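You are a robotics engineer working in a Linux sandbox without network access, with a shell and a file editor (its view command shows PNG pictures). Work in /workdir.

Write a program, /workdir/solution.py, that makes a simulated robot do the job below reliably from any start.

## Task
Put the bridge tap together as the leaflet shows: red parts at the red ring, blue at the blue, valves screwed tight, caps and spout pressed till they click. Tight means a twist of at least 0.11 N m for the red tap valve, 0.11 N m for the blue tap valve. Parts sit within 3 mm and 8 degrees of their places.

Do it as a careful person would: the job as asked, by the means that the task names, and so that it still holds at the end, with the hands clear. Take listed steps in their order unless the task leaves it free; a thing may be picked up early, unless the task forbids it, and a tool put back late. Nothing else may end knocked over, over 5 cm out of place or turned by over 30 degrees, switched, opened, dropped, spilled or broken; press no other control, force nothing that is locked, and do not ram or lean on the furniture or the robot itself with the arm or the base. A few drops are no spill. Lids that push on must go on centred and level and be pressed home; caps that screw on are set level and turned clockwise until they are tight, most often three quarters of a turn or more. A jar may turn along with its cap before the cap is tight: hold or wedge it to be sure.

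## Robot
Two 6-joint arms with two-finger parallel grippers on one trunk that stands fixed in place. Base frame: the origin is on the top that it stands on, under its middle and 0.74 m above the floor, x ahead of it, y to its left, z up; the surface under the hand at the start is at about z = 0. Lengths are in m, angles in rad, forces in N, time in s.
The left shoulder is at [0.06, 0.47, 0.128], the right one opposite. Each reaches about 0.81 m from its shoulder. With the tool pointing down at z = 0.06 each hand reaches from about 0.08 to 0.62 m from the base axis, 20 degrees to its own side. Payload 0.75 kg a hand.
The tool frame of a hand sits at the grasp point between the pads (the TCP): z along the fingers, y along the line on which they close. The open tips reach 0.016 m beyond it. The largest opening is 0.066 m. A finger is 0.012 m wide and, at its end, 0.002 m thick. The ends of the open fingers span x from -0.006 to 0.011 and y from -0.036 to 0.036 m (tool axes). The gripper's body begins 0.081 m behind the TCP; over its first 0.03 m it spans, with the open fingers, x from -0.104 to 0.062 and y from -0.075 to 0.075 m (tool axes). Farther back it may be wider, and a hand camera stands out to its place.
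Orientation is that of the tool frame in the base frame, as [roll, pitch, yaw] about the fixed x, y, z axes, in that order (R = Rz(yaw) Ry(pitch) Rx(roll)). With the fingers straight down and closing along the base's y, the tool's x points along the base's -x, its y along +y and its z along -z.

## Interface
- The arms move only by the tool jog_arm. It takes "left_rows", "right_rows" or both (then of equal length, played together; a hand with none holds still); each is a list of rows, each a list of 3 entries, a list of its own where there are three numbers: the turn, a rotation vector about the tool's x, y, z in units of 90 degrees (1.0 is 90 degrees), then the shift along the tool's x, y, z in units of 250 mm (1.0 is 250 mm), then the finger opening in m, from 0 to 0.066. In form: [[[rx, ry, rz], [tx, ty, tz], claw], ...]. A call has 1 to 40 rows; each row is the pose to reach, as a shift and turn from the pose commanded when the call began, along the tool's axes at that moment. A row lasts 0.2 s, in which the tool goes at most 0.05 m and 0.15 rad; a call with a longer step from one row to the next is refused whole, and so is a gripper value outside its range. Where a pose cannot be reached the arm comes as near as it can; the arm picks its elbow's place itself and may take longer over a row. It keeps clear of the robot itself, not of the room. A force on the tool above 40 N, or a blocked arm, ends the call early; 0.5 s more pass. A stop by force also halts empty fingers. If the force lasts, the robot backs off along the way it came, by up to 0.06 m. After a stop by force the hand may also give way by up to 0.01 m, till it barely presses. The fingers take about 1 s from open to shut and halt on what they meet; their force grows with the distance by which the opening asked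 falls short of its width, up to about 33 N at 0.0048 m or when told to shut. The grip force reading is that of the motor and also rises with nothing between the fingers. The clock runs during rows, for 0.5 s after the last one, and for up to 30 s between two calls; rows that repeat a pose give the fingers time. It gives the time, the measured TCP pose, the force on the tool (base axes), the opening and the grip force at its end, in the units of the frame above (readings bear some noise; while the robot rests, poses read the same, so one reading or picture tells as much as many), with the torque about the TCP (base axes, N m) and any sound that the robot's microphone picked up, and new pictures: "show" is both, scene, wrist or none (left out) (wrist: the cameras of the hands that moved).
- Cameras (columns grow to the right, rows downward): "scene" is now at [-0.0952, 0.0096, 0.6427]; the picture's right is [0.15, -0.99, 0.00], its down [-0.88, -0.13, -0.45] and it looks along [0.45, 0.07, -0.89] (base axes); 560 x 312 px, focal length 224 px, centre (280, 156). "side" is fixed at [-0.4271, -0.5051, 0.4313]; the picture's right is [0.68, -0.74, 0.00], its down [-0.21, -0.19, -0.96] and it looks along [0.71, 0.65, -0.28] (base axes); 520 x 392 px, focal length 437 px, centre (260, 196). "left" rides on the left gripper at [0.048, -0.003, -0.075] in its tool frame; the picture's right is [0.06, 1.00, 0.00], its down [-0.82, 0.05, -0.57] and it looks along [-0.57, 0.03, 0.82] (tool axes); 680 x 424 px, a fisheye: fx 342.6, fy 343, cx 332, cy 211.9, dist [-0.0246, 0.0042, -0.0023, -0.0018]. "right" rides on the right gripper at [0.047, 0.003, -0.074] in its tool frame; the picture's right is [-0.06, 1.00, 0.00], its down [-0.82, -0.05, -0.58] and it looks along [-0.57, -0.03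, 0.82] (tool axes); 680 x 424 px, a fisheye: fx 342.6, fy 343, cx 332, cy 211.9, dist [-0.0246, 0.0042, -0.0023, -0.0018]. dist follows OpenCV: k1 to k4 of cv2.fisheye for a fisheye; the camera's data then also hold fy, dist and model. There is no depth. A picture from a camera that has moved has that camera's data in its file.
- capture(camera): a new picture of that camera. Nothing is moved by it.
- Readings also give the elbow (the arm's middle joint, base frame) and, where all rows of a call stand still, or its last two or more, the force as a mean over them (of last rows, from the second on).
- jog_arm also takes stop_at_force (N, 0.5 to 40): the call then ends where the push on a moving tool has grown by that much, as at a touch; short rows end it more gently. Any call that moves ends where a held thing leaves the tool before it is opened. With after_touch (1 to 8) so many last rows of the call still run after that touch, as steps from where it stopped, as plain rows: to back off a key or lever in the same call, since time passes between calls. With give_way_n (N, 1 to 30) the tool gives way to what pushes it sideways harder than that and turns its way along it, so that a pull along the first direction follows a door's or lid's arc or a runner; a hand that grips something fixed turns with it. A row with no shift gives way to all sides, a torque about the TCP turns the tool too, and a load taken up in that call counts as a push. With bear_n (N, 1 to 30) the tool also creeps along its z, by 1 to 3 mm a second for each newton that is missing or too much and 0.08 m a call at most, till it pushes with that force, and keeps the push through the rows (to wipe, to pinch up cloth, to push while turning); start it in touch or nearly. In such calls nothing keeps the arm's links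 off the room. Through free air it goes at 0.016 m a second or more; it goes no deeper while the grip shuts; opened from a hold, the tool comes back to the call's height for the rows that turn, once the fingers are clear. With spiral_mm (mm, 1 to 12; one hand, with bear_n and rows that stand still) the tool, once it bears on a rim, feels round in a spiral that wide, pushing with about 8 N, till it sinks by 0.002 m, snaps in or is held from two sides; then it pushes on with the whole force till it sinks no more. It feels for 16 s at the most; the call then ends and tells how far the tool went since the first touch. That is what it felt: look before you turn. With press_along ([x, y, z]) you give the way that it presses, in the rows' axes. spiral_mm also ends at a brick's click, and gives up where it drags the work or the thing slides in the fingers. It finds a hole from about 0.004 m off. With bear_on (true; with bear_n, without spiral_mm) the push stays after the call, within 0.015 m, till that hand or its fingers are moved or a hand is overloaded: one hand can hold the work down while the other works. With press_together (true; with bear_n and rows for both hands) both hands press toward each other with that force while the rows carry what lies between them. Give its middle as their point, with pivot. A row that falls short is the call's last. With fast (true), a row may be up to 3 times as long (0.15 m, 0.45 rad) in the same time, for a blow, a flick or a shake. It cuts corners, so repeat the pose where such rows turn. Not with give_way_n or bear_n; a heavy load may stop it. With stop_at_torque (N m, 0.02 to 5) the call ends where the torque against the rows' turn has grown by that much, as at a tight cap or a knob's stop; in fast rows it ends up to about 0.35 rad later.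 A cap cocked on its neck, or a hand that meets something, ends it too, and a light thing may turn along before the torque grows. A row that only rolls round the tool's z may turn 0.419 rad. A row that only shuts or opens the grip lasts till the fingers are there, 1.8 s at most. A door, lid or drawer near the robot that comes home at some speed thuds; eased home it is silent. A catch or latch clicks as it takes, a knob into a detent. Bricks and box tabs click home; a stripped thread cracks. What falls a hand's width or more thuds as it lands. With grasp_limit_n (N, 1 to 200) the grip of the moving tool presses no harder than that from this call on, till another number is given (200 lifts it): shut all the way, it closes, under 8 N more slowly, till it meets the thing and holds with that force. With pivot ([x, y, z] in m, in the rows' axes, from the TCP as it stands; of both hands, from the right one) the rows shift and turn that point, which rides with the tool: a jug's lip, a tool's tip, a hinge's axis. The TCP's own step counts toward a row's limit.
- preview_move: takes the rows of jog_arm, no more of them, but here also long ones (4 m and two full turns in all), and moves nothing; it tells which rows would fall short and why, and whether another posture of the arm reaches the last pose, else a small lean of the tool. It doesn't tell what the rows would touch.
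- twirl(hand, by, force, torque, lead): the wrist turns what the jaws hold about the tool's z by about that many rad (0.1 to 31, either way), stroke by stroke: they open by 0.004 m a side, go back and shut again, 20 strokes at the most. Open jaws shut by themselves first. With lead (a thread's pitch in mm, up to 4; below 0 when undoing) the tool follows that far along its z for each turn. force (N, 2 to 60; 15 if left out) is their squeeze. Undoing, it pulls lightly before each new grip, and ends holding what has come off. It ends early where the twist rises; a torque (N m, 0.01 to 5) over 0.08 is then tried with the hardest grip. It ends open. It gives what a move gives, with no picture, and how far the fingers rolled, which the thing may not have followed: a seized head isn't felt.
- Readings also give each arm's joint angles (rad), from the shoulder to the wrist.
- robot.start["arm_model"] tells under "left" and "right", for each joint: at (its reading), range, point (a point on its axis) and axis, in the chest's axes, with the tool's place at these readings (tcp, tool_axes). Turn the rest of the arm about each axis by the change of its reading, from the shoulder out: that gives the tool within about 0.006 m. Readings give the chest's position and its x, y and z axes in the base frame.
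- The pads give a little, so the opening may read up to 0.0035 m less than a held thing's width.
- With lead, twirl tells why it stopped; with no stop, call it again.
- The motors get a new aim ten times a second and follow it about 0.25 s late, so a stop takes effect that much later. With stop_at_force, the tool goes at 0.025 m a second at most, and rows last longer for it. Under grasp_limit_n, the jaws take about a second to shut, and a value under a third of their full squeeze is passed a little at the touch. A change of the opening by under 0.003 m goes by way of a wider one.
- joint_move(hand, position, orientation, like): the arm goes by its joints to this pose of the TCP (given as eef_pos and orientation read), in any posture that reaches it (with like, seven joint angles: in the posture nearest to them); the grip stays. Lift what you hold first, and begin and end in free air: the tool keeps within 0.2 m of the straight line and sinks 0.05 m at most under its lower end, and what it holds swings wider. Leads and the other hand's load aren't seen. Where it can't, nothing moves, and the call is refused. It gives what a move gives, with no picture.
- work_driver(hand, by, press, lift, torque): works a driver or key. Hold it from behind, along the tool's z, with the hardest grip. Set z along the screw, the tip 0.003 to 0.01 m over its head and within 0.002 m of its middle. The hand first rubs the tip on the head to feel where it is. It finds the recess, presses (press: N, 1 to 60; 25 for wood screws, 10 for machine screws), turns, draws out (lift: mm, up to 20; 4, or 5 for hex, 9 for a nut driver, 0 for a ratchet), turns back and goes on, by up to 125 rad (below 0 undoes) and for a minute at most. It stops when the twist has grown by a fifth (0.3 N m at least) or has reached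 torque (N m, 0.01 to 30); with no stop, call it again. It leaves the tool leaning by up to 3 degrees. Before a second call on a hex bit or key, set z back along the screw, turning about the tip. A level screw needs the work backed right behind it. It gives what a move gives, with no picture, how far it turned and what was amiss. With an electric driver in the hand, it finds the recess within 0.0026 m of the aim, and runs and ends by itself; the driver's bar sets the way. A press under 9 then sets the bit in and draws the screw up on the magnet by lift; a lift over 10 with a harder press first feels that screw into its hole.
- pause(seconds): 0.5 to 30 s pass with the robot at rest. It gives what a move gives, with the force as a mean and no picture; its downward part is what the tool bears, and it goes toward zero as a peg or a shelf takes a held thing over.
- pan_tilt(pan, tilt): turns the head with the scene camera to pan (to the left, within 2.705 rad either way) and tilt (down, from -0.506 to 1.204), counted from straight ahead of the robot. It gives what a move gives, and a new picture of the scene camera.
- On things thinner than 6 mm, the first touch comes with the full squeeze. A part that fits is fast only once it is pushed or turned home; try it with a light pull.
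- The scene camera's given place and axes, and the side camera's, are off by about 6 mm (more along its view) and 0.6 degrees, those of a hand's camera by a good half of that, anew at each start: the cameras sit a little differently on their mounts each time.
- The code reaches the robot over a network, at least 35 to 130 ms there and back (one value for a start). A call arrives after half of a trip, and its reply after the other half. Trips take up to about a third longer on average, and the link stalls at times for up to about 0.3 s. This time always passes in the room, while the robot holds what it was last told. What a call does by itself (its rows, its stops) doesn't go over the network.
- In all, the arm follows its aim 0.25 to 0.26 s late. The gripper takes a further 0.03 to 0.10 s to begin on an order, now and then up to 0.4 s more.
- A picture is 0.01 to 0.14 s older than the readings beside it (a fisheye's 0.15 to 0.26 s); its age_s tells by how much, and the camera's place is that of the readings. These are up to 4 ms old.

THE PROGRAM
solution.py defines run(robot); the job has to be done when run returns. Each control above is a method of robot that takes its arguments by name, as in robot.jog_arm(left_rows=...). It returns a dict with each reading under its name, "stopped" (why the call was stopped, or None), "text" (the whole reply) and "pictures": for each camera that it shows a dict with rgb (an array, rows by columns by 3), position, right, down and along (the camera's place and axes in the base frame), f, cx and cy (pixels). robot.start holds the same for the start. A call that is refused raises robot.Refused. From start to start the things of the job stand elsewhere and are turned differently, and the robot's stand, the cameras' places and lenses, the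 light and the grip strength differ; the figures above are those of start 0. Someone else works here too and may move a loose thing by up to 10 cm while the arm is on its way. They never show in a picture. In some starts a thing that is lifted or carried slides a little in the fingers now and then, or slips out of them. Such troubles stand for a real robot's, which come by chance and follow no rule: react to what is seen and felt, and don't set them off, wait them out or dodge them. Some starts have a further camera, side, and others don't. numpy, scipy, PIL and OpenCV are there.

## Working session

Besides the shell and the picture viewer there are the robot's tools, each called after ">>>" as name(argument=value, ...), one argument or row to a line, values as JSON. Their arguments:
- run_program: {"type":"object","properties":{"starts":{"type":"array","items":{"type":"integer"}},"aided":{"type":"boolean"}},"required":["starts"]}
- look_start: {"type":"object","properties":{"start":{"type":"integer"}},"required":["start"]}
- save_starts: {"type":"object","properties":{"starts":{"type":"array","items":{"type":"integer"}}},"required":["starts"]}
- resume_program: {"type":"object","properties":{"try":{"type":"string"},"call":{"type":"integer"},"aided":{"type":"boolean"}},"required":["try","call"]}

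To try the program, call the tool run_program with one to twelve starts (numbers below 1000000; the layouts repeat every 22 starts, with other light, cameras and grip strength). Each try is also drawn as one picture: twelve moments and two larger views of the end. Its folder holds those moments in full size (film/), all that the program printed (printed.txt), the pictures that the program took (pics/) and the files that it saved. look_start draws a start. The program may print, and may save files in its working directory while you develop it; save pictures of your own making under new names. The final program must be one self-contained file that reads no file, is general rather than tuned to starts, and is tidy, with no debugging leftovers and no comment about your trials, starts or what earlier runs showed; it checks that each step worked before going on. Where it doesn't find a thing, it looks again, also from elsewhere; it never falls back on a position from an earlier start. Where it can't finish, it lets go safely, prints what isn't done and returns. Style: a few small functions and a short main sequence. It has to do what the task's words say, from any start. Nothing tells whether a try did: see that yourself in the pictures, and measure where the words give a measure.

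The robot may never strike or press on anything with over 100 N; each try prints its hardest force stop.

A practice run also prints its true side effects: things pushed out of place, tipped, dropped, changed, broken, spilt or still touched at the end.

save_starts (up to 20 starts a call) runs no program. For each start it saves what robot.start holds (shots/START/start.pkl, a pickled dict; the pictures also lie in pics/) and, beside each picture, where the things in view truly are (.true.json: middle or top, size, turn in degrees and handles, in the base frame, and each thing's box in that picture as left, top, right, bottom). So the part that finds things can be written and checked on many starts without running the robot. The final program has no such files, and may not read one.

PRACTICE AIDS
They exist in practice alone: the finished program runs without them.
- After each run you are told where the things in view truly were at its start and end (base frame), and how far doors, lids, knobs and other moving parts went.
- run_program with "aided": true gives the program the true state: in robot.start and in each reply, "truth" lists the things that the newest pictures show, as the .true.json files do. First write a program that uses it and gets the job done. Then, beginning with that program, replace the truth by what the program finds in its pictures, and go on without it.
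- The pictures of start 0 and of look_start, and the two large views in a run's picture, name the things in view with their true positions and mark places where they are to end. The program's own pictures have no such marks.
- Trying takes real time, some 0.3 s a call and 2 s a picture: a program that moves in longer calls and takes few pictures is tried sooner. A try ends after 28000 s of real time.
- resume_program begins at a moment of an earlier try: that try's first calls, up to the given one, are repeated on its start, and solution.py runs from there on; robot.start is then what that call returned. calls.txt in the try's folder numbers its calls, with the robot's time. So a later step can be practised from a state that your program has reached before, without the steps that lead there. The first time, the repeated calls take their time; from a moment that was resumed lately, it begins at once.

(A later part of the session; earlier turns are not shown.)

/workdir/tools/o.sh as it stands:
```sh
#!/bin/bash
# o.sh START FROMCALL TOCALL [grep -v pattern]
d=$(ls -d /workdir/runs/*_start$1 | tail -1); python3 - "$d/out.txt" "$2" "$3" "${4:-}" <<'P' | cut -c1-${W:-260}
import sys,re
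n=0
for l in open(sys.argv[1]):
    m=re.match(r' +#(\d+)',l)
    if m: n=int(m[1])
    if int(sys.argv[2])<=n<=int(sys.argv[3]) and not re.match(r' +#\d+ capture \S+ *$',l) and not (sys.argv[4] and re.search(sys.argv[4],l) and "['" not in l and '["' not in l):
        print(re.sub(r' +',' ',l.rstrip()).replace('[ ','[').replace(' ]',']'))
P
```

```bash
cd /workdir; tools/o.sh 57 420 665 | cut -c1-200 | grep -v "look_at_load\|fit sight tap" | head -230
```

```text
 #420 t1376 l 1 [295.1 52.9 109.1] lag [-0.2 0.4 -5.2] F [-0.2 0.7 0.] Tz -0.01 w23.8
 #421 t1380 l 16 {'stop_at_torque': 0.15} [295.4 53.4 108.6] lag [0.1 0.9 -5.7] F [-1.8 3. 0.] Tz 0.06 w23.8
 #422 t1381 l 1 [295.4 53.4 108.6] lag [0.1 0.9 -5.7] F [-1. 2. -1.7] Tz -0.01 w39.8
 #423 t1386 l 20 [294.7 52.8 108.8] lag [-0.6 0.3 -5.5] F [-3.2 4.7 -2.2] Tz 0.0 w39.8
 #424 t1387 l 1 [294.8 52.7 108.9] lag [-0.5 0.2 -5.4] F [-2.5 5.1 0.8] Tz -0.01 w24.0
 #425 t1391 l 16 {'stop_at_torque': 0.15} [295.5 53.8 108.3] lag [0.2 1.3 -6.] F [3.7 -7.6 4.1] Tz 0.02 w23.8
 #426 t1392 l 1 [295.5 53.8 108.3] lag [0.2 1.3 -6.] F [-2.4 2.6 -1.8] Tz -0.01 w39.8
 #427 t1396 l 20 [294.3 53.8 108.4] lag [-1. 1.3 -5.9] F [-3.9 7.2 -3.4] Tz -0.02 w39.8
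 #428 t1398 l 1 [294.8 52.8 108.5] lag [-0.5 0.3 -5.8] F [-3.3 4.3 -0.3] Tz 0.01 w23.8
 #429 t1401 l 16 {'stop_at_torque': 0.15} [295.5 54. 108.1] lag [0.2 1.5 -6.2] F [1. -0.7 -0.6] Tz 0.05 w23.8
 #430 t1402 l 1 [295. 53.6 108.1] lag [-0.3 1.1 -6.2] F [1.8 -2.1 1.2] Tz -0.01 w39.8
 #431 t1407 l 20 [294.5 53. 108.3] lag [-0.8 0.5 -6.] F [-4. 5.2 -2.4] Tz -0.03 w39.8
 #432 t1408 l 1 [294.6 52.9 108.4] lag [-0.7 0.4 -5.9] F [-3.1 4.2 0.2] Tz -0.03 w23.8
 #433 t1412 l 16 {'stop_at_torque': 0.15} [295.5 53.9 107.9] lag [0.2 1.4 -6.4] F [0.9 -1.2 0.1] Tz 0.03 w23.8
 #434 t1413 l 1 [295. 53.6 107.9] lag [-0.3 1.1 -6.4] F [0.6 -2. -0.3] Tz -0.02 w39.8
 #435 t1418 l 20 [295.2 53.5 108.1] lag [-0.1 1. -6.2] F [-0.4 1. -1.] Tz 0.03 w39.8
 #436 t1419 l 1 [295.2 53.5 108.3] lag [-0.1 1. -6.] F [-3.1 5.7 -0.2] Tz -0.01 w23.8
 #437 t1422 l 16 {'stop_at_torque': 0.15} [295.4 53.6 107.8] lag [0.1 1.1 -6.5] F [2.7 -6.4 2.1] Tz 0.02 w23.8
 #438 t1424 l 1 [295.1 54. 107.9] lag [-0.2 1.5 -6.4] F [-1.6 3.8 -2.3] Tz -0.01 w39.8
 #439 t1428 l 20 [294.9 53.1 107.4] lag [-0.4 0.6 -6.9] F [-0.9 1.4 -1.1] Tz 0.01 w39.8
 #440 t1429 l 1 [294.6 53.6 107.7] lag [-0.7 1.1 -6.6] F [-3.5 6. 0.6] Tz -0.03 w23.8
 #441 t1434 l 16 {'stop_at_torque': 0.15} [295. 54.5 107.4] lag [-0.4 2. -6.9] F [-0.5 2.3 0.] Tz 0.11 w23.5 ['stopped in row 16 (left hand): the torque grew by the amount asked; the commanded pose is
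 #442 t1436 l 13 {'stop_at_torque': 0.3} [295.1 55. 107.5] lag [0.1 0.5 0.1] F [-1. 1.9 0.6] Tz -0.06 w23.5 ['stopped in row 7 (left hand): the torque grew by the amount asked; the commanded pose is n
 #443 t1437 l 1 [295.4 54.8 107.5] lag [0.3 -0.2 0.] F [4.2 -6.6 0.2] Tz 0.0 w39.5
 #444 t1440 l 8 [296.7 52.6 168.1] lag [0.7 -1.3 10.6] F [0.1 -0.2 -6.8] Tz -0.02 w39.5
== confirm
 #445 t1441 joint l 0 [297. 52.4 168.6] lag [0.3 -0.2 0.5] F [4.7 -6.8 1.4] Tz -0.02 w39.5
 #446 t1444 l 9 [276.2 79.8 226.8] lag [0.4 0.8 0.7] F [7.2 -12.7 3.8] Tz 0.01 w65.4
 #448 t1448 l 14 [332.6 103.8 213.7] lag [0.8 0.2 -0.5] F [-8.9 8. -4.2] Tz 0.04 w65.4
 fit confirm tap L101 q0.59 [246.1 -3.4 0.4] lean 0.2@120 yaw -130.8 chg [-0.5 -0.4 0.4] [0.1 -0. 0.4]
 fit confirm tap L102 q0.50 [245.7 -4.3 1.] lean 0.3@35 yaw -131.2 chg [0.3 0.7 0.6] [-0.1 -0.3 0.]
 fit confirm VALVE L101 L102 q0.51 [-75. -0.1 58.5] lean 0.1@-57 yaw -0.0 chg [-0. -0.1 0.3] [0.1 0.1 -0.] TRUE d[-274.9 57.8 0.5] yaw 48.0 tilt 0 z 0.058
== install blue shroud
 PLAN cost 1.0 right False cpu 1
 PLAN cost 1.8 left False cpu 1
 PLAN cost 2.0 left False cpu 1
== pick right shroud [379.2 -328.5 20.2] lean 28.6@168 yaw -179.8 grasp z24 az-120 tilt0
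 #450 t1457 l 21 [317.5 470.1 303.7] lag [0.1 -0.6 0.6] F [9.7 -1.1 5.2] Tz -0.06 w65.4
 #451 t1460 r 13 [346.3 -319.4 84.3] lag [0.5 -0.3 -1.3] F [0.5 -0.2 6.1] Tz -0.17 w54.1
 fit pick SHROUD R45 q0.08 [372.8 -339.5 17.1] lean 28.7@168 yaw -179.7 chg [7.1 11. -0.8] [-0.1 0.1 -0.] TRUE d[29.6 -717.1 6.5] yaw 25.0 tilt 0 z 0.009
PRINT Trouble: the shroud is no longer where it was.
== recover
 #453 t1462 r 1 [346.5 -319.8 84.] lag [0.8 -0.7 -1.6] F [0.3 0.5 5.8] Tz -0.18 w65.9
 #454 t1464 r 8 [323.5 -315.3 126.7] lag [0.4 -0.7 -1.1] F [1.5 0.6 -7.9] Tz 0.15 w65.9
== install blue shroud
== survey
 #455 t1467 r 12 [321. -469.8 302.6] lag [0. 0.4 -0.1] F [1.2 0.1 -5.8] Tz -0.04 w65.9
 #456 pan_tilt S4
 fit survey SPOUT S4 q0.19 [236.6 321.5 15.1] lean 0.2@-167 yaw 89.5 chg [-0.9 -0.6 -0.2] [0. -0.1 -0.2] TRUE d[-229.4 496.1 6.2] yaw 179.0 tilt 8 z 0.0
 #457 t1497 r 12 [553.7 -299.1 157.3] lag [0.5 0.8 1.2] F [-5.8 -2.2 1.7] Tz -0.07 w65.9
 #459 t1500 r 9 [555.6 -262.6 141.] lag [13.6 -24.8 7.6] F [-6.8 -13.8 4.9] Tz 0.23 w65.4
 #461 t1504 r 11 [513.5 -277.9 128.9] lag [13.4 -21.5 3.6] F [20.2 2.8 -0.1] Tz -0.28 w65.1
 #463 t1508 r 12 [514.8 -206. 149.1] lag [6.5 -1.2 23.7] F [-4.8 -4.8 20.4] Tz -0.04 w65.9
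 #465 t1513 r 13 [409.7 -217. 135.8] lag [-0.2 0.7 -0.5] F [12.3 9.9 0.5] Tz -0.13 w65.9
 #467 t1518 r 18 [457.8 -217.7 135.2] lag [-0.1 -0.1 -1.] F [-10.3 -5.2 -0.2] Tz 0.05 w65.9
 #469 t1523 r 18 [441.5 -166.9 135.2] lag [-0.2 -1.8 -1.] F [7.8 5.5 -1.7] Tz 0.05 w65.9
 #471 t1527 r 14 [483.9 -202.5 123.8] lag [0.5 -0.1 -1.5] F [-13.8 -5.3 -2.6] Tz -0.15 w65.9
 #473 t1533 r 18 [320.3 -469.4 302.5] lag [-0.6 0.7 -0.1] F [7.8 0.1 4.5] Tz 0.05 w65.9
 #474 t1537 l 14 [104.4 206.9 137.5] lag [1.2 0.9 1.2] F [1.2 -7.9 2.5] Tz 0.03 w65.4
 #476 t1542 l 21 [141.3 168.2 136.6] lag [0.7 -0.4 0.4] F [-3.5 8.1 -3.6] Tz 0.05 w65.4
 #478 t1548 l 21 [121.3 228.4 136.9] lag [-0.1 0.6 0.7] F [2.7 -6.4 1.1] Tz -0.04 w65.4
 #480 t1554 l 21 [159.7 189.6 136.6] lag [0.9 -0.9 0.3] F [-5.3 9.1 -2.9] Tz 0.03 w65.4
 #482 t1560 l 18 [100.7 231. 137.2] lag [0.4 0.7 0.9] F [2.4 -7.5 3.] Tz -0.03 w65.4
 #484 t1565 l 21 [75.7 181.9 136.7] lag [-0.6 -1.2 0.4] F [0.8 7.8 -4.1] Tz -0.01 w65.4
 RECOG L107 L108 grey h14 cross head [110. 195. 1.8] lean 0.0@-152 yaw 54.4 q0.40 TRUE d[-0. 0. 1.8] yaw -82.0 tilt 0 z 0.0 |HEAD 1 q0.40 e716 |HEAD 1 q0.41 e708 |HEAD 9 q0.37 e648 |HEAD 8 q0.38 e619
 #486 t1584 l 21 [52.7 319.2 136.9] lag [0.2 0.8 0.7] F [-1.9 -4.6 4.4] Tz -0.02 w65.4
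 #488 t1589 l 21 [76.9 270.5 137.2] lag [0.5 -0.8 0.9] F [-2.6 7.4 -4.1] Tz 0.03 w65.4
 #490 t1596 l 21 [79.5 329. 137.] lag [-0.3 0.7 0.8] F [1.3 0.8 3.] Tz -0.02 w65.4
 #492 t1601 l 21 [55.4 280.4 136.7] lag [-0.3 -0.8 0.5] F [2.5 6.1 -3.8] Tz -0.05 w65.4
 #494 t1606 l 12 [313.8 401.4 137.6] lag [-0.7 -1. 1.3] F [5. -2.3 2.1] Tz 0.01 w65.4
 #496 t1611 l 21 [352.3 364.3 137.] lag [0.4 -0.8 0.7] F [-7.6 4.6 -3.] Tz -0.03 w65.4
 RECOG L113 L114 grey h32 shroud [338.6 376.5 11.5] lean 0.0@81 yaw -0.1 q0.50 TRUE d[1.7 -3.6 2.5] yaw 25.0 tilt 0 z 0.009 |SHROUD 0 q0.52 e1875 |SHROUD 0 q0.52 e1873 |SHROUD 1 q0.51 e1850 |SHROUD 9 
 #498 t1631 l 21 [378.5 420.5 137.1] lag [-0.8 -0.8 0.8] F [9.4 -1.8 1.6] Tz -0.06 w65.4
 #500 t1636 l 21 [417.5 383.1 136.4] lag [0.7 -0.8 0.1] F [-9.7 3.7 -2.9] Tz -0.04 w65.4
 RECOG L115 L116 grey h32 shroud [403.2 391.8 11.9] lean 0.0@55 yaw -0.1 q0.40 TRUE d[2.4 -5.3 2.9] yaw 127.0 tilt 0 z 0.009 |SHROUD 2 q0.44 e1128 |SHROUD 2 q0.43 e1118 |SHROUD 3 q0.41 e1095 |SHROUD 2
 #502 t1654 l 21 [366.1 341.2 237.8] lag [-0.7 0.6 1.] F [9.3 -2.2 4.8] Tz 0.02 w65.4
 #504 t1658 l 16 [443.5 416.3 218.] lag [0.1 -0.1 -0.5] F [-10.8 -1.8 -4.4] Tz 0.1 w65.4
 fit measure_fixture BOARD L117 L118 q0.47 [322.7 275.4 0.7] lean 0.7@168 yaw -91.0 chg [5.4 -5.9 -1.7] [0.7 -0.2 -0.8]
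 PLAN cost 1.8 left False cpu 2
 PLAN cost 2.0 left False cpu 2
== pick left shroud [338.6 376.5 11.5] lean 0.0@81 yaw -0.1 grasp z23 az0 tilt20
 #506 t1667 l 19 [320.2 376.8 81.7] lag [-0.1 0.3 0.4] F [8.5 -3.3 -0.2] Tz 0.07 w53.4
 fit pick SHROUD L119 q0.61 [339.3 377.1 11.4] lean 0.2@12 yaw -0.1 chg [0.7 0.6 -0.1] [-0. 0.2 0.] TRUE d[2.5 -3. 2.4] yaw 25.0 tilt 0 z 0.009
 #508 t1669 l 5 [328.7 376.8 58.7] lag [-0.9 -0.3 0.9] F [-0.1 -0.8 5.9] Tz 0.1 w53.4
 #509 t1671 l 6 [338.5 376.9 34.8] lag [0.4 -0.2 0.6] F [0.2 -0.7 4.4] Tz 0.12 w53.4
 #510 t1672 l 1 [338.8 377.4 34.3] lag [0.7 0.3 0.1] F [-1.1 1. 1.9] Tz -0.09 w36.6
 #511 t1675 l 13 [339. 377.9 101.7] lag [0.9 0.8 -0.6] F [1. 0.1 -8.5] Tz -0.05 w36.6
== thread_on
 #513 t1682 l 25 [210.3 -80.3 174.7] lag [0.3 -0.3 -0.8] F [-4.6 19.7 -6.6] Tz -0.08 w36.6
PRINT Trouble: the tap's body is no longer where it was.
== recover
== set_down
 #515 t1690 l 26 [308.7 330.7 57.4] lag [-0.6 0.2 0.] F [0.4 -0.4 4.3] Tz -0.04 w36.6
 #516 t1692 l 11 [309. 330.2 36.1] lag [-0.4 -0.2 0.7] F [1.2 -0.8 5.] Tz -0.02 w36.6
 #517 t1694 l 4 [309.6 329.8 34.] lag [0.2 -0.6 1.6] F [1.2 -1.1 8.8] Tz -0.07 w36.6
 #518 t1695 l 4 [311.2 329.1 33.7] lag [1.8 -1.4 4.3] F [-2.5 1.9 15.8] Tz 0.03 w36.5
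 #519 t1696 l 1 [309.6 329.8 30.7] lag [0.3 -0.7 1.3] F [0.2 -0.7 5.6] Tz -0.05 w52.5
 #520 t1698 l 8 [294.9 337.7 77.5] lag [0.5 -0.7 -0.1] F [1.2 -1.1 -7.7] Tz -0.05 w52.5
 #521 t1700 l 5 [285.8 346.9 135.2] lag [-0.2 -0.4 0.9] F [-0.1 -1.6 -7.1] Tz -0.02 w65.4
 #523 t1706 l 21 [310.5 299.4 134.8] lag [0.5 -0.7 0.5] F [-6.3 6.4 -2.9] Tz -0.01 w65.4
 RECOG L122 L123 grey h32 shroud [310.9 328. 11.6] lean 0.0@-34 yaw -0.4 q0.42 TRUE d[1. -3.1 2.6] yaw -4.0 tilt 0 z 0.009 |SHROUD 5 q0.43 e2301 |SHROUD 0 q0.43 e2273 |SHROUD 0 q0.43 e2271 |SHROUD 6 q
== install blue shroud
== survey
 #525 t1720 l 16 [316.9 469.9 304.] lag [-0.5 -0.8 0.9] F [-0.8 -1.2 -6.6] Tz 0.03 w65.4
 #526 pan_tilt S5
 fit survey SPOUT S5 q0.34 [384.6 -276.8 21.3] lean 0.1@-87 yaw -67.8 chg [0.9 0.2 0.9] [-0. 0. 0.2] TRUE d[-21.7 -71.1 10.2] yaw -159.0 tilt 5 z 0.006
 #527 t1748 l 16 [228.7 43.4 225.2] lag [0.7 0.8 0.2] F [-4.8 11. -4.2] Tz -0.02 w65.4
 fit measure_body tap L124 q0.56 [229.8 1.3 -0.6] lean 0.4@51 yaw -138.1 chg [1.4 -6.9 0.6] [0.6 -0.2 1.]
 #529 t1754 l 16 [205. -7.4 176.6] lag [-0.6 -1.2 -0.] F [-2.9 14.3 -3.8] Tz -0.11 w65.4
 fit measure_body tap L125 q0.56 [230.6 3.7 -0.6] lean 0.4@-139 yaw -137.8 chg [3.2 0.1 0.4] [-0.3 -0.4 -0.3]
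 #531 t1761 l 28 [256.7 10.2 176.3] lag [0.3 -0.9 -0.3] F [-4.7 6.7 -1.9] Tz 0.08 w65.4
 fit measure_body tap L126 q0.60 [230. 2. 0.4] lean 0.0@91 yaw -138.2 chg [-0.8 0.8 -0.2] [0. -0. 0.2]
 #533 t1768 l 23 [169.6 46.6 152.] lag [-0.1 0. 1.5] F [-0.6 -12.2 -0.1] Tz 0.14 w65.4
 fit measure_body tap L127 q0.55 [231.1 2.1 0.5] lean 0.3@121 yaw -138.1 chg [0.8 1. -0.1] [0.1 -0.3 -0.]
 #535 t1773 l 17 [317. 470.3 305.2] lag [-0.8 -0.4 1.6] F [-1.5 0. -7.5] Tz 0.06 w65.4
 #536 t1777 r 16 [219.5 -36.9 223.6] lag [1.3 -1.8 -1.4] F [-4.3 -11.3 -4.7] Tz 0.04 w65.9
 fit measure_body tap R54 q0.57 [230.7 4.1 -1.4] lean 0.3@-141 yaw -138.3 chg [0.8 1.7 1.7] [0.2 -0.3 0.1]
 #538 t1782 r 14 [273.7 -28.7 164.5] lag [0.7 -0.4 -2.] F [-8.8 -11.6 -3.1] Tz -0.16 w65.9
 fit measure_body tap R55 q0.55 [228.7 1.9 0.5] lean 0.4@-66 yaw -137.8 chg [1.2 1.9 -0.2] [0. -0.4 -0.4]
 #540 t1790 r 26 [205.4 10.8 173.8] lag [1.1 0.1 -2.8] F [-2.3 -17.2 -6.] Tz 0.1 w65.9
 fit measure_body tap R56 q0.58 [231.2 3.1 0.6] lean 0.2@-47 yaw -137.8 chg [-1.7 0.2 -0.3] [-0.2 0.1 -0.3]
 #542 t1799 r 35 [230.6 2.8 182.4] lag [0.2 0.3 2.4] F [0.6 4.6 -2.8] Tz -0.02 w65.9
 fit measure_body tap R57 q0.56 [230.4 1.3 0.5] lean 0.2@-53 yaw -138.2 chg [-0.7 2.5 -0.5] [0.2 -0. 0.2]
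 #544 t1807 r 30 [487.8 -321.4 134.9] lag [-1.6 0.4 -1.4] F [13.7 5.2 0.9] Tz -0.01 w65.9
 #546 t1812 r 16 [500.8 -257.9 123.8] lag [0.9 0. -1.5] F [-12.2 -10.7 -2.6] Tz 0.1 w65.9
 #548 t1818 r 18 [383.9 -303.1 140.] lag [1.5 1.2 3.7] F [11.4 7.1 4.6] Tz -0.23 w65.9
 #550 t1824 r 23 [416.8 -258.9 135.2] lag [1.2 -0.4 -1.1] F [-10.4 -8.2 -3.9] Tz 0.0 w65.9
 #552 t1831 r 23 [275.6 -265.6 145.7] lag [3.2 5. 9.5] F [7.8 8.7 15.2] Tz 0.07 w65.6
 #554 t1837 r 23 [327.6 -253.3 135.8] lag [1.5 -0.1 -0.5] F [-9.6 -6. -3.7] Tz -0.06 w65.9
 #556 t1844 r 23 [444. -257.9 135.2] lag [-0.4 -0.6 -1.1] F [-5. -2.1 -0.3] Tz 0.0 w65.9
 #558 t1849 r 18 [460.1 -212.3 134.6] lag [0.9 -0.6 -1.6] F [-11.6 -10.9 -2.9] Tz 0.06 w65.9
 #560 t1855 r 21 [303.8 -221.6 135.] lag [0. -0.9 -1.2] F [8.3 6.9 1.9] Tz 0.0 w65.9
 #562 t1861 r 21 [312.8 -168.3 135.1] lag [0.7 0.2 -1.2] F [-6.7 -9.8 -2.7] Tz 0.03 w65.9
 #564 t1866 r 14 [322.3 -470.2 302.7] lag [0.7 -0.1 -0.5] F [8.9 0.5 4.9] Tz -0.05 w65.9
 #565 t1870 l 14 [102.8 207.7 137.8] lag [-0.3 1.3 1.5] F [0.3 -8.5 2.2] Tz -0.01 w65.4
 #567 t1875 l 21 [140.7 167.8 136.8] lag [0.2 -1.2 0.5] F [-3.8 8. -3.3] Tz 0.05 w65.4
 #569 t1882 l 21 [121.2 227.9 137.4] lag [-0.2 0.1 1.1] F [2.2 -6.9 2.5] Tz -0.02 w65.4
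 #571 t1887 l 21 [158.9 189.5 137.] lag [0.1 -0.9 0.7] F [-3.5 8. -3.3] Tz 0.01 w65.4
 #573 t1893 l 18 [100.3 230.9 137.] lag [0.2 0.6 0.7] F [2.9 -7.2 2.8] Tz -0.03 w65.4
 #575 t1898 l 21 [75.6 182.5 136.4] lag [-0.5 -0.7 0.1] F [0.9 10.1 -2.8] Tz -0.04 w65.4
 RECOG L132 L133 grey h14 cross head [110.9 195.3 2.2] lean 0.0@-169 yaw 53.4 q0.39 TRUE d[0.9 0.3 2.2] yaw -82.0 tilt 0 z 0.0 |HEAD 1 q0.40 e701 |HEAD 1 q0.40 e699 |HEAD 8 q0.40 e654 |HEAD 9 q0.37 e5
 #577 t1917 l 21 [52.5 318.3 137.] lag [0. 0.3 0.8] F [0.8 -4.1 4.7] Tz 0.03 w65.4
 #579 t1922 l 21 [76.6 269.2 137.2] lag [0.1 -1.6 1.] F [-2.1 5.6 -3.8] Tz 0.02 w65.4
 RECOG L134 L135 grey h0 cross head [60.1 308.1 3.1] lean 0.0@132 yaw 15.9 q0.45 TRUE d[2.1 0.1 3.1] yaw -28.0 tilt 0 z 0.0 |HEAD 0 q0.44 e592 |HEAD 1 q0.33 e247 |HEAD 176 q0.35 e240 |HEAD 21 q0.31 e2
 #581 t1939 l 21 [78.9 329. 137.6] lag [-0.5 0.6 1.4] F [1.6 -3.9 5.] Tz 0.01 w65.4
 #583 t1945 l 21 [54.8 280.3 137.4] lag [-0.6 -0.9 1.1] F [2.1 5.7 -3.9] Tz -0.05 w65.4
 #585 t1950 l 11 [285.4 351. 137.7] lag [-1.7 -0.1 1.4] F [6.7 -4.7 2.6] Tz 0.0 w65.4
 #587 t1955 l 21 [339.6 359.2 136.6] lag [0.2 -0.1 0.4] F [-8.3 2.3 -3.7] Tz 0.04 w65.4
 RECOG L138 L139 grey h28 shroud [312.2 328.5 11.5] lean 0.0@-55 yaw -0.0 q0.38 TRUE d[2.3 -2.6 2.5] yaw -4.0 tilt 0 z 0.009 |SHROUD 2 q0.40 e2277 |SHROUD 1 q0.39 e2265 |SHROUD 7 q0.39 e2235 |SHROUD 1
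 #589 t1974 l 21 [378.1 420.9 137.] lag [-0.8 -0.9 0.7] F [9.3 -1.5 1.9] Tz -0.06 w65.4
 #591 t1980 l 21 [416.4 383.9 136.] lag [0.1 -0.5 -0.3] F [-10.1 3.7 -3.1] Tz -0.04 w65.4
 RECOG L140 L141 grey h32 shroud [404.1 391.9 11.1] lean 0.0@-65 yaw -0.8 q0.39 TRUE d[3.2 -5.3 2.1] yaw 127.0 tilt 0 z 0.009 |SHROUD 2 q0.43 e1158 |SHROUD 2 q0.43 e1150 |SHROUD 4 q0.38 e1108 |SHROUD 
 #593 t1998 l 21 [366.4 341.8 237.3] lag [-0.4 0.5 0.3] F [8.1 -3.8 3.8] Tz 0.03 w65.4
 #595 t2003 l 16 [443.3 417.2 217.8] lag [-0.2 0. -0.9] F [-11.9 -0.7 -5.1] Tz 0.11 w65.4
 fit measure_fixture BOARD L142 L143 q0.49 [323.1 276. 1.2] lean 0.8@171 yaw -91.0 chg [5.5 -5.5 -1.5] [0.8 -0.1 -0.9]
 PLAN cost 1.6 left False cpu 1
 PLAN cost 1.8 left False cpu 1
== pick left shroud [312.2 328.5 11.5] lean 0.0@-55 yaw -0.0 grasp z23 az-30 tilt20
 #597 t2009 l 15 [295.9 336.8 82.3] lag [-0.4 -0.9 0.9] F [8. -3. 0.6] Tz 0.05 w53.4
 fit pick SHROUD L144 q0.62 [312.7 328.2 10.9] lean 0.3@-46 yaw -0.1 chg [0.5 -0.3 -0.6] [0.2 0.2 -0.1] TRUE d[2.8 -3. 1.9] yaw -4.0 tilt 0 z 0.009
 #599 t2011 l 5 [303.8 332.3 58.2] lag [-0.6 -0.6 0.9] F [1.4 -0.2 5.3] Tz 0.05 w53.4
 #600 t2013 l 6 [311.3 328.5 33.3] lag [-0.4 -0.3 -0.5] F [0.4 -1.9 5.5] Tz -0.04 w53.4
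 #601 t2014 l 1 [311.5 329. 33.1] lag [-0.2 0.2 -0.7] F [-1.1 0.9 5.2] Tz -0.03 w36.5
 #602 t2017 l 13 [311.5 328.2 100.9] lag [-0.2 -0.6 -0.9] F [1.5 0.1 -8.] Tz 0.05 w36.5
== thread_on
 #604 t2024 l 23 [185.5 -68.7 174.5] lag [0.4 -0.1 -1.] F [-2.7 16.1 -4.9] Tz -0.02 w36.5
 #606 t2026 l 5 [174.5 -46.1 172.7] lag [-0.4 0.7 -0.3] F [4.6 -18.5 3.1] Tz 0.04 w36.5
 #607 t2028 l 8 [173.3 -46.7 144.7] lag [-1.6 -0. -0.3] F [0.3 -2.7 4.8] Tz -0.01 w36.5
 #608 t2030 l 5 [173.6 -46.8 140.] lag [-1.3 -0.1 -0.] F [-0.7 -2. 4.4] Tz 0.05 w36.5
 #609 t2032 l 4 [173.4 -46. 136.] lag [-1.5 0.7 -1.] F [0.5 -3. 3.9] Tz 0.02 w36.5
 #610 t2033 l 5 [173.3 -46.2 133.9] lag [-1.6 0.5 -0.1] F [0. -3.2 3.4] Tz 0.04 w36.5
 #611 t2034 l 4 [173.6 -46.4 131.8] lag [-1.3 0.3 0.8] F [0.1 -1.8 3.9] Tz 0.06 w36.5
 #612 t2036 l 4 [173.4 -46.9 128.4] lag [-1.5 -0.2 0.4] F [0. -2.9 4.6] Tz 0.02 w36.5
 #613 t2037 l 4 [173.5 -46.8 125.3] lag [-1.4 -0. 0.3] F [0.5 -3. 4.7] Tz 0.05 w36.5
 #614 t2039 l 5 [173.5 -46.3 121.2] lag [-1.4 0.5 0.2] F [1. -1.5 4.2] Tz 0.05 w36.5
 #615 t2040 l 5 [173.4 -45.7 117.2] lag [-1.5 1.1 0.2] F [0.2 -1.5 3.6] Tz 0.07 w36.5
 #616 t2042 l 5 [173.7 -46.3 112.6] lag [-1.1 0.5 -0.4] F [0.3 -1.8 3.7] Tz 0.03 w36.5
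 #617 t2044 l 5 [173.4 -46.2 108.7] lag [-1.4 0.6 -0.3] F [0.5 -2.3 4.7] Tz 0.05 w36.5
 #618 t2045 l 5 [174.1 -47.3 108.8] lag [-0.8 -0.5 3.8] F [0.7 -5.2 11.5] Tz 0.09 w36.5
 #619 t2046 l 1 [174. -46.6 105.] lag [-0.9 0.1 -0.] F [0.9 -1.1 2.4] Tz 0.0 w52.5
 #620 t2048 l 8 [167.4 -31.7 153.2] lag [0.9 -0. 1.1] F [0.2 -3.2 -6.2] Tz -0.05 w52.5
== confirm
 #621 t2051 l 5 [165.8 -21.4 206.7] lag [-0.5 0.8 2.] F [-3.1 11.8 -5.3] Tz 0.04 w65.9
 #623 t2055 l 14 [216.7 -17.2 194.3] lag [-0.1 -0.1 -0.4] F [-8.7 14.6 -5.2] Tz 0.16 w65.9
 fit confirm tap L147 q0.57 [230.5 3.3 0.2] lean 0.1@-124 yaw -138.1 chg [-0.6 -0.8 0.1] [-0. 0.1 -0.1]
 fit confirm tap L148 q0.56 [230. 2.4 0.7] lean 0.2@-74 yaw -138.1 chg [0.7 -0.1 0.5] [-0.2 0.1 -0.1]
 fit confirm SHROUD L147 L148 q0.51 [75.3 0.3 87.5] lean 1.0@53 yaw 0.7 chg [0.3 0.3 1.3] [-0.8 0.6 0.7] TRUE d[-101.4 47.4 1.5] yaw -38.0 tilt 0 z 0.086
== install red shroud
 PLAN cost 1.1 left False cpu 1
== pick left shroud [404.1 391.9 11.1] lean 0.0@-65 yaw -0.8 grasp z24 az-75 tilt10
 #625 t2062 l 17 [402.3 400. 84.9] lag [0.2 0.2 1.] F [0.9 -0.4 4.7] Tz -0.05 w54.1
 fit pick SHROUD L149 q0.64 [404.9 392.2 11.8] lean 0.1@-28 yaw -0.8 chg [0.9 0.4 0.7] [0. 0.1 0.] TRUE d[4.1 -4.9 2.8] yaw 127.0 tilt 0 z 0.009
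 #627 t2064 l 5 [403.8 397.2 60.3] lag [-0.2 1.3 0.3] F [1.1 0.1 4.1] Tz -0.13 w54.1
 #628 t2066 l 6 [405.8 391.3 35.9] lag [0.7 -0.4 0.5] F [2.2 0.5 5.3] Tz -0.08 w54.1
 #629 t2067 l 1 [405.3 390.5 35.2] lag [0.2 -1.3 -0.2] F [2.6 -0.5 5.] Tz -0.01 w36.6
 #630 t2070 l 13 [405.8 390.1 104.] lag [0.7 -1.7 0.6] F [0.8 0.3 -8.4] Tz 0.05 w36.6
== thread_on
 #632 t2076 l 21 [299.2 28.5 176.9] lag [0.5 -0.1 -0.3] F [-7.5 13.5 -5.5] Tz 0.01 w36.6
 #634 t2079 l 5 [287.4 50.4 176.] lag [-0.5 0.2 0.6] F [7.9 -15.4 2.1] Tz -0.02 w36.6
 #635 t2082 l 8 [287.7 51.4 147.5] lag [-0.2 1.2 0.1] F [0.9 -2.2 4.4] Tz 0.0 w36.6
 #636 t2083 l 5 [288.1 50.5 142.3] lag [0.2 0.4 -0.1] F [0.6 -0.7 4.2] Tz -0.03 w36.6
 #637 t2084 l 4 [288.1 50.4 139.3] lag [0.2 0.3 -0.1] F [1.2 -2.2 4.4] Tz 0.04 w36.6
 #638 t2086 l 4 [288.1 50.2 136.2] lag [0.3 0.1 -0.2] F [1.7 -1.8 4.7] Tz -0.01 w36.6
 #639 t2087 l 4 [288. 50. 133.7] lag [0.2 -0.1 0.3] F [1.5 -1.1 3.9] Tz 0.01 w36.6
 #640 t2089 l 5 [287.9 50.7 129.7] lag [0.1 0.6 -0.7] F [-0.3 0.4 2.6] Tz 0.02 w36.6
 #641 t2090 l 4 [287.8 50.8 126.5] lag [-0. 0.7 -0.9] F [-0.6 0.9 2.5] Tz -0.01 w36.6
 #642 t2092 l 5 [287.6 50.9 123.6] lag [-0.2 0.8 0.2] F [1.1 -2.1 3.9] Tz -0.02 w36.6
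 #643 t2094 l 5 [287.8 50.3 118.6] lag [-0.1 0.2 -0.8] F [1.8 -1.8 4.5] Tz 0.07 w36.6
 #644 t2095 l 5 [288.5 50. 115.9] lag [0.6 -0.1 0.5] F [1.8 -1.6 4.1] Tz -0.03 w36.6
 #645 t2097 l 5 [288.1 50.4 111.2] lag [0.2 0.3 -0.2] F [0. 0.8 6.6] Tz 0.04 w36.6
 #646 t2098 l 5 [288.5 49.5 111.3] lag [0.6 -0.6 3.8] F [1.9 -2.7 12.] Tz 0.05 w36.6
 #647 t2099 l 1 [288.2 49.8 106.7] lag [0.3 -0.3 -0.7] F [-0.5 -0.2 4.1] Tz -0.02 w52.6
 #648 t2102 l 8 [284.5 56.6 156.4] lag [-0. -0.6 0.4] F [1.3 -1.7 -6.1] Tz 0.01 w52.6
== confirm
 #649 t2104 l 5 [271.6 74.1 204.8] lag [1.2 -0.1 0.1] F [5.8 -10.5 -0.3] Tz -0.03 w65.8
 #651 t2108 l 14 [317.4 94.8 194.] lag [0.5 0.1 -0.8] F [-10.4 8.1 -3.6] Tz 0.12 w65.8
 fit confirm tap L152 q0.57 [230.9 2.9 0.5] lean 0.1@164 yaw -137.9 chg [-0.5 -0.6 0.6] [0.1 0. 0.2]
 fit confirm tap L153 q0.50 [229.3 2.5 1.3] lean 0.4@13 yaw -138.5 chg [0.5 -0.1 0.9] [-0.2 -0.3 -0.5]
 fit confirm SHROUD L152 L153 q0.51 [-75. 0.7 88.3] lean 0.3@114 yaw 0.8 chg [0. 0.7 2.1] [-0.3 -0.1 0.8] TRUE d[-251.9 47.6 2.3] yaw -38.0 tilt 0 z 0.086
== install blue cross head
 PLAN cost 2.9 left False cpu 0
 PLAN cost 2.9 left False cpu 0
== pick left cross head [60.1 308.1 3.1] lean 0.0@132 yaw 15.9 grasp z24 az-90 tilt10
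 #653 t2114 l 13 [59.3 316.1 76.7] lag [1.4 0.1 0.9] F [0.6 -6. 2.2] Tz 0.02 w44.6
 fit pick HEAD L154 q0.41 [61. 308.9 2.2] lean 0.1@-123 yaw 15.9 chg [1. 0.5 -0.8] [0. -0. 0.] TRUE d[3. 0.9 2.2] yaw -28.0 tilt 0 z 0.0
 #655 t2116 l 5 [59.6 313.2 51.3] lag [-0.3 0.7 0.9] F [-0.6 -1. 5.4] Tz 0.05 w44.6
 #656 t2117 l 6 [60.9 308.8 31.3] lag [-0.2 0.4 5.4] F [0.1 -0.8 5.9] Tz 0.08 w44.6 ["left hand out of reach, approached as far as the arm can: row 4 (row 4: the arm would meet the robot's body; short
PRINT Trouble: the left hand was held up.
== recover
 #657 t2118 l 1 [61.7 308.8 30.4] lag [0.7 -0. -0.9] F [-1.3 -5.7 1.] Tz -0.01 w60.6
```

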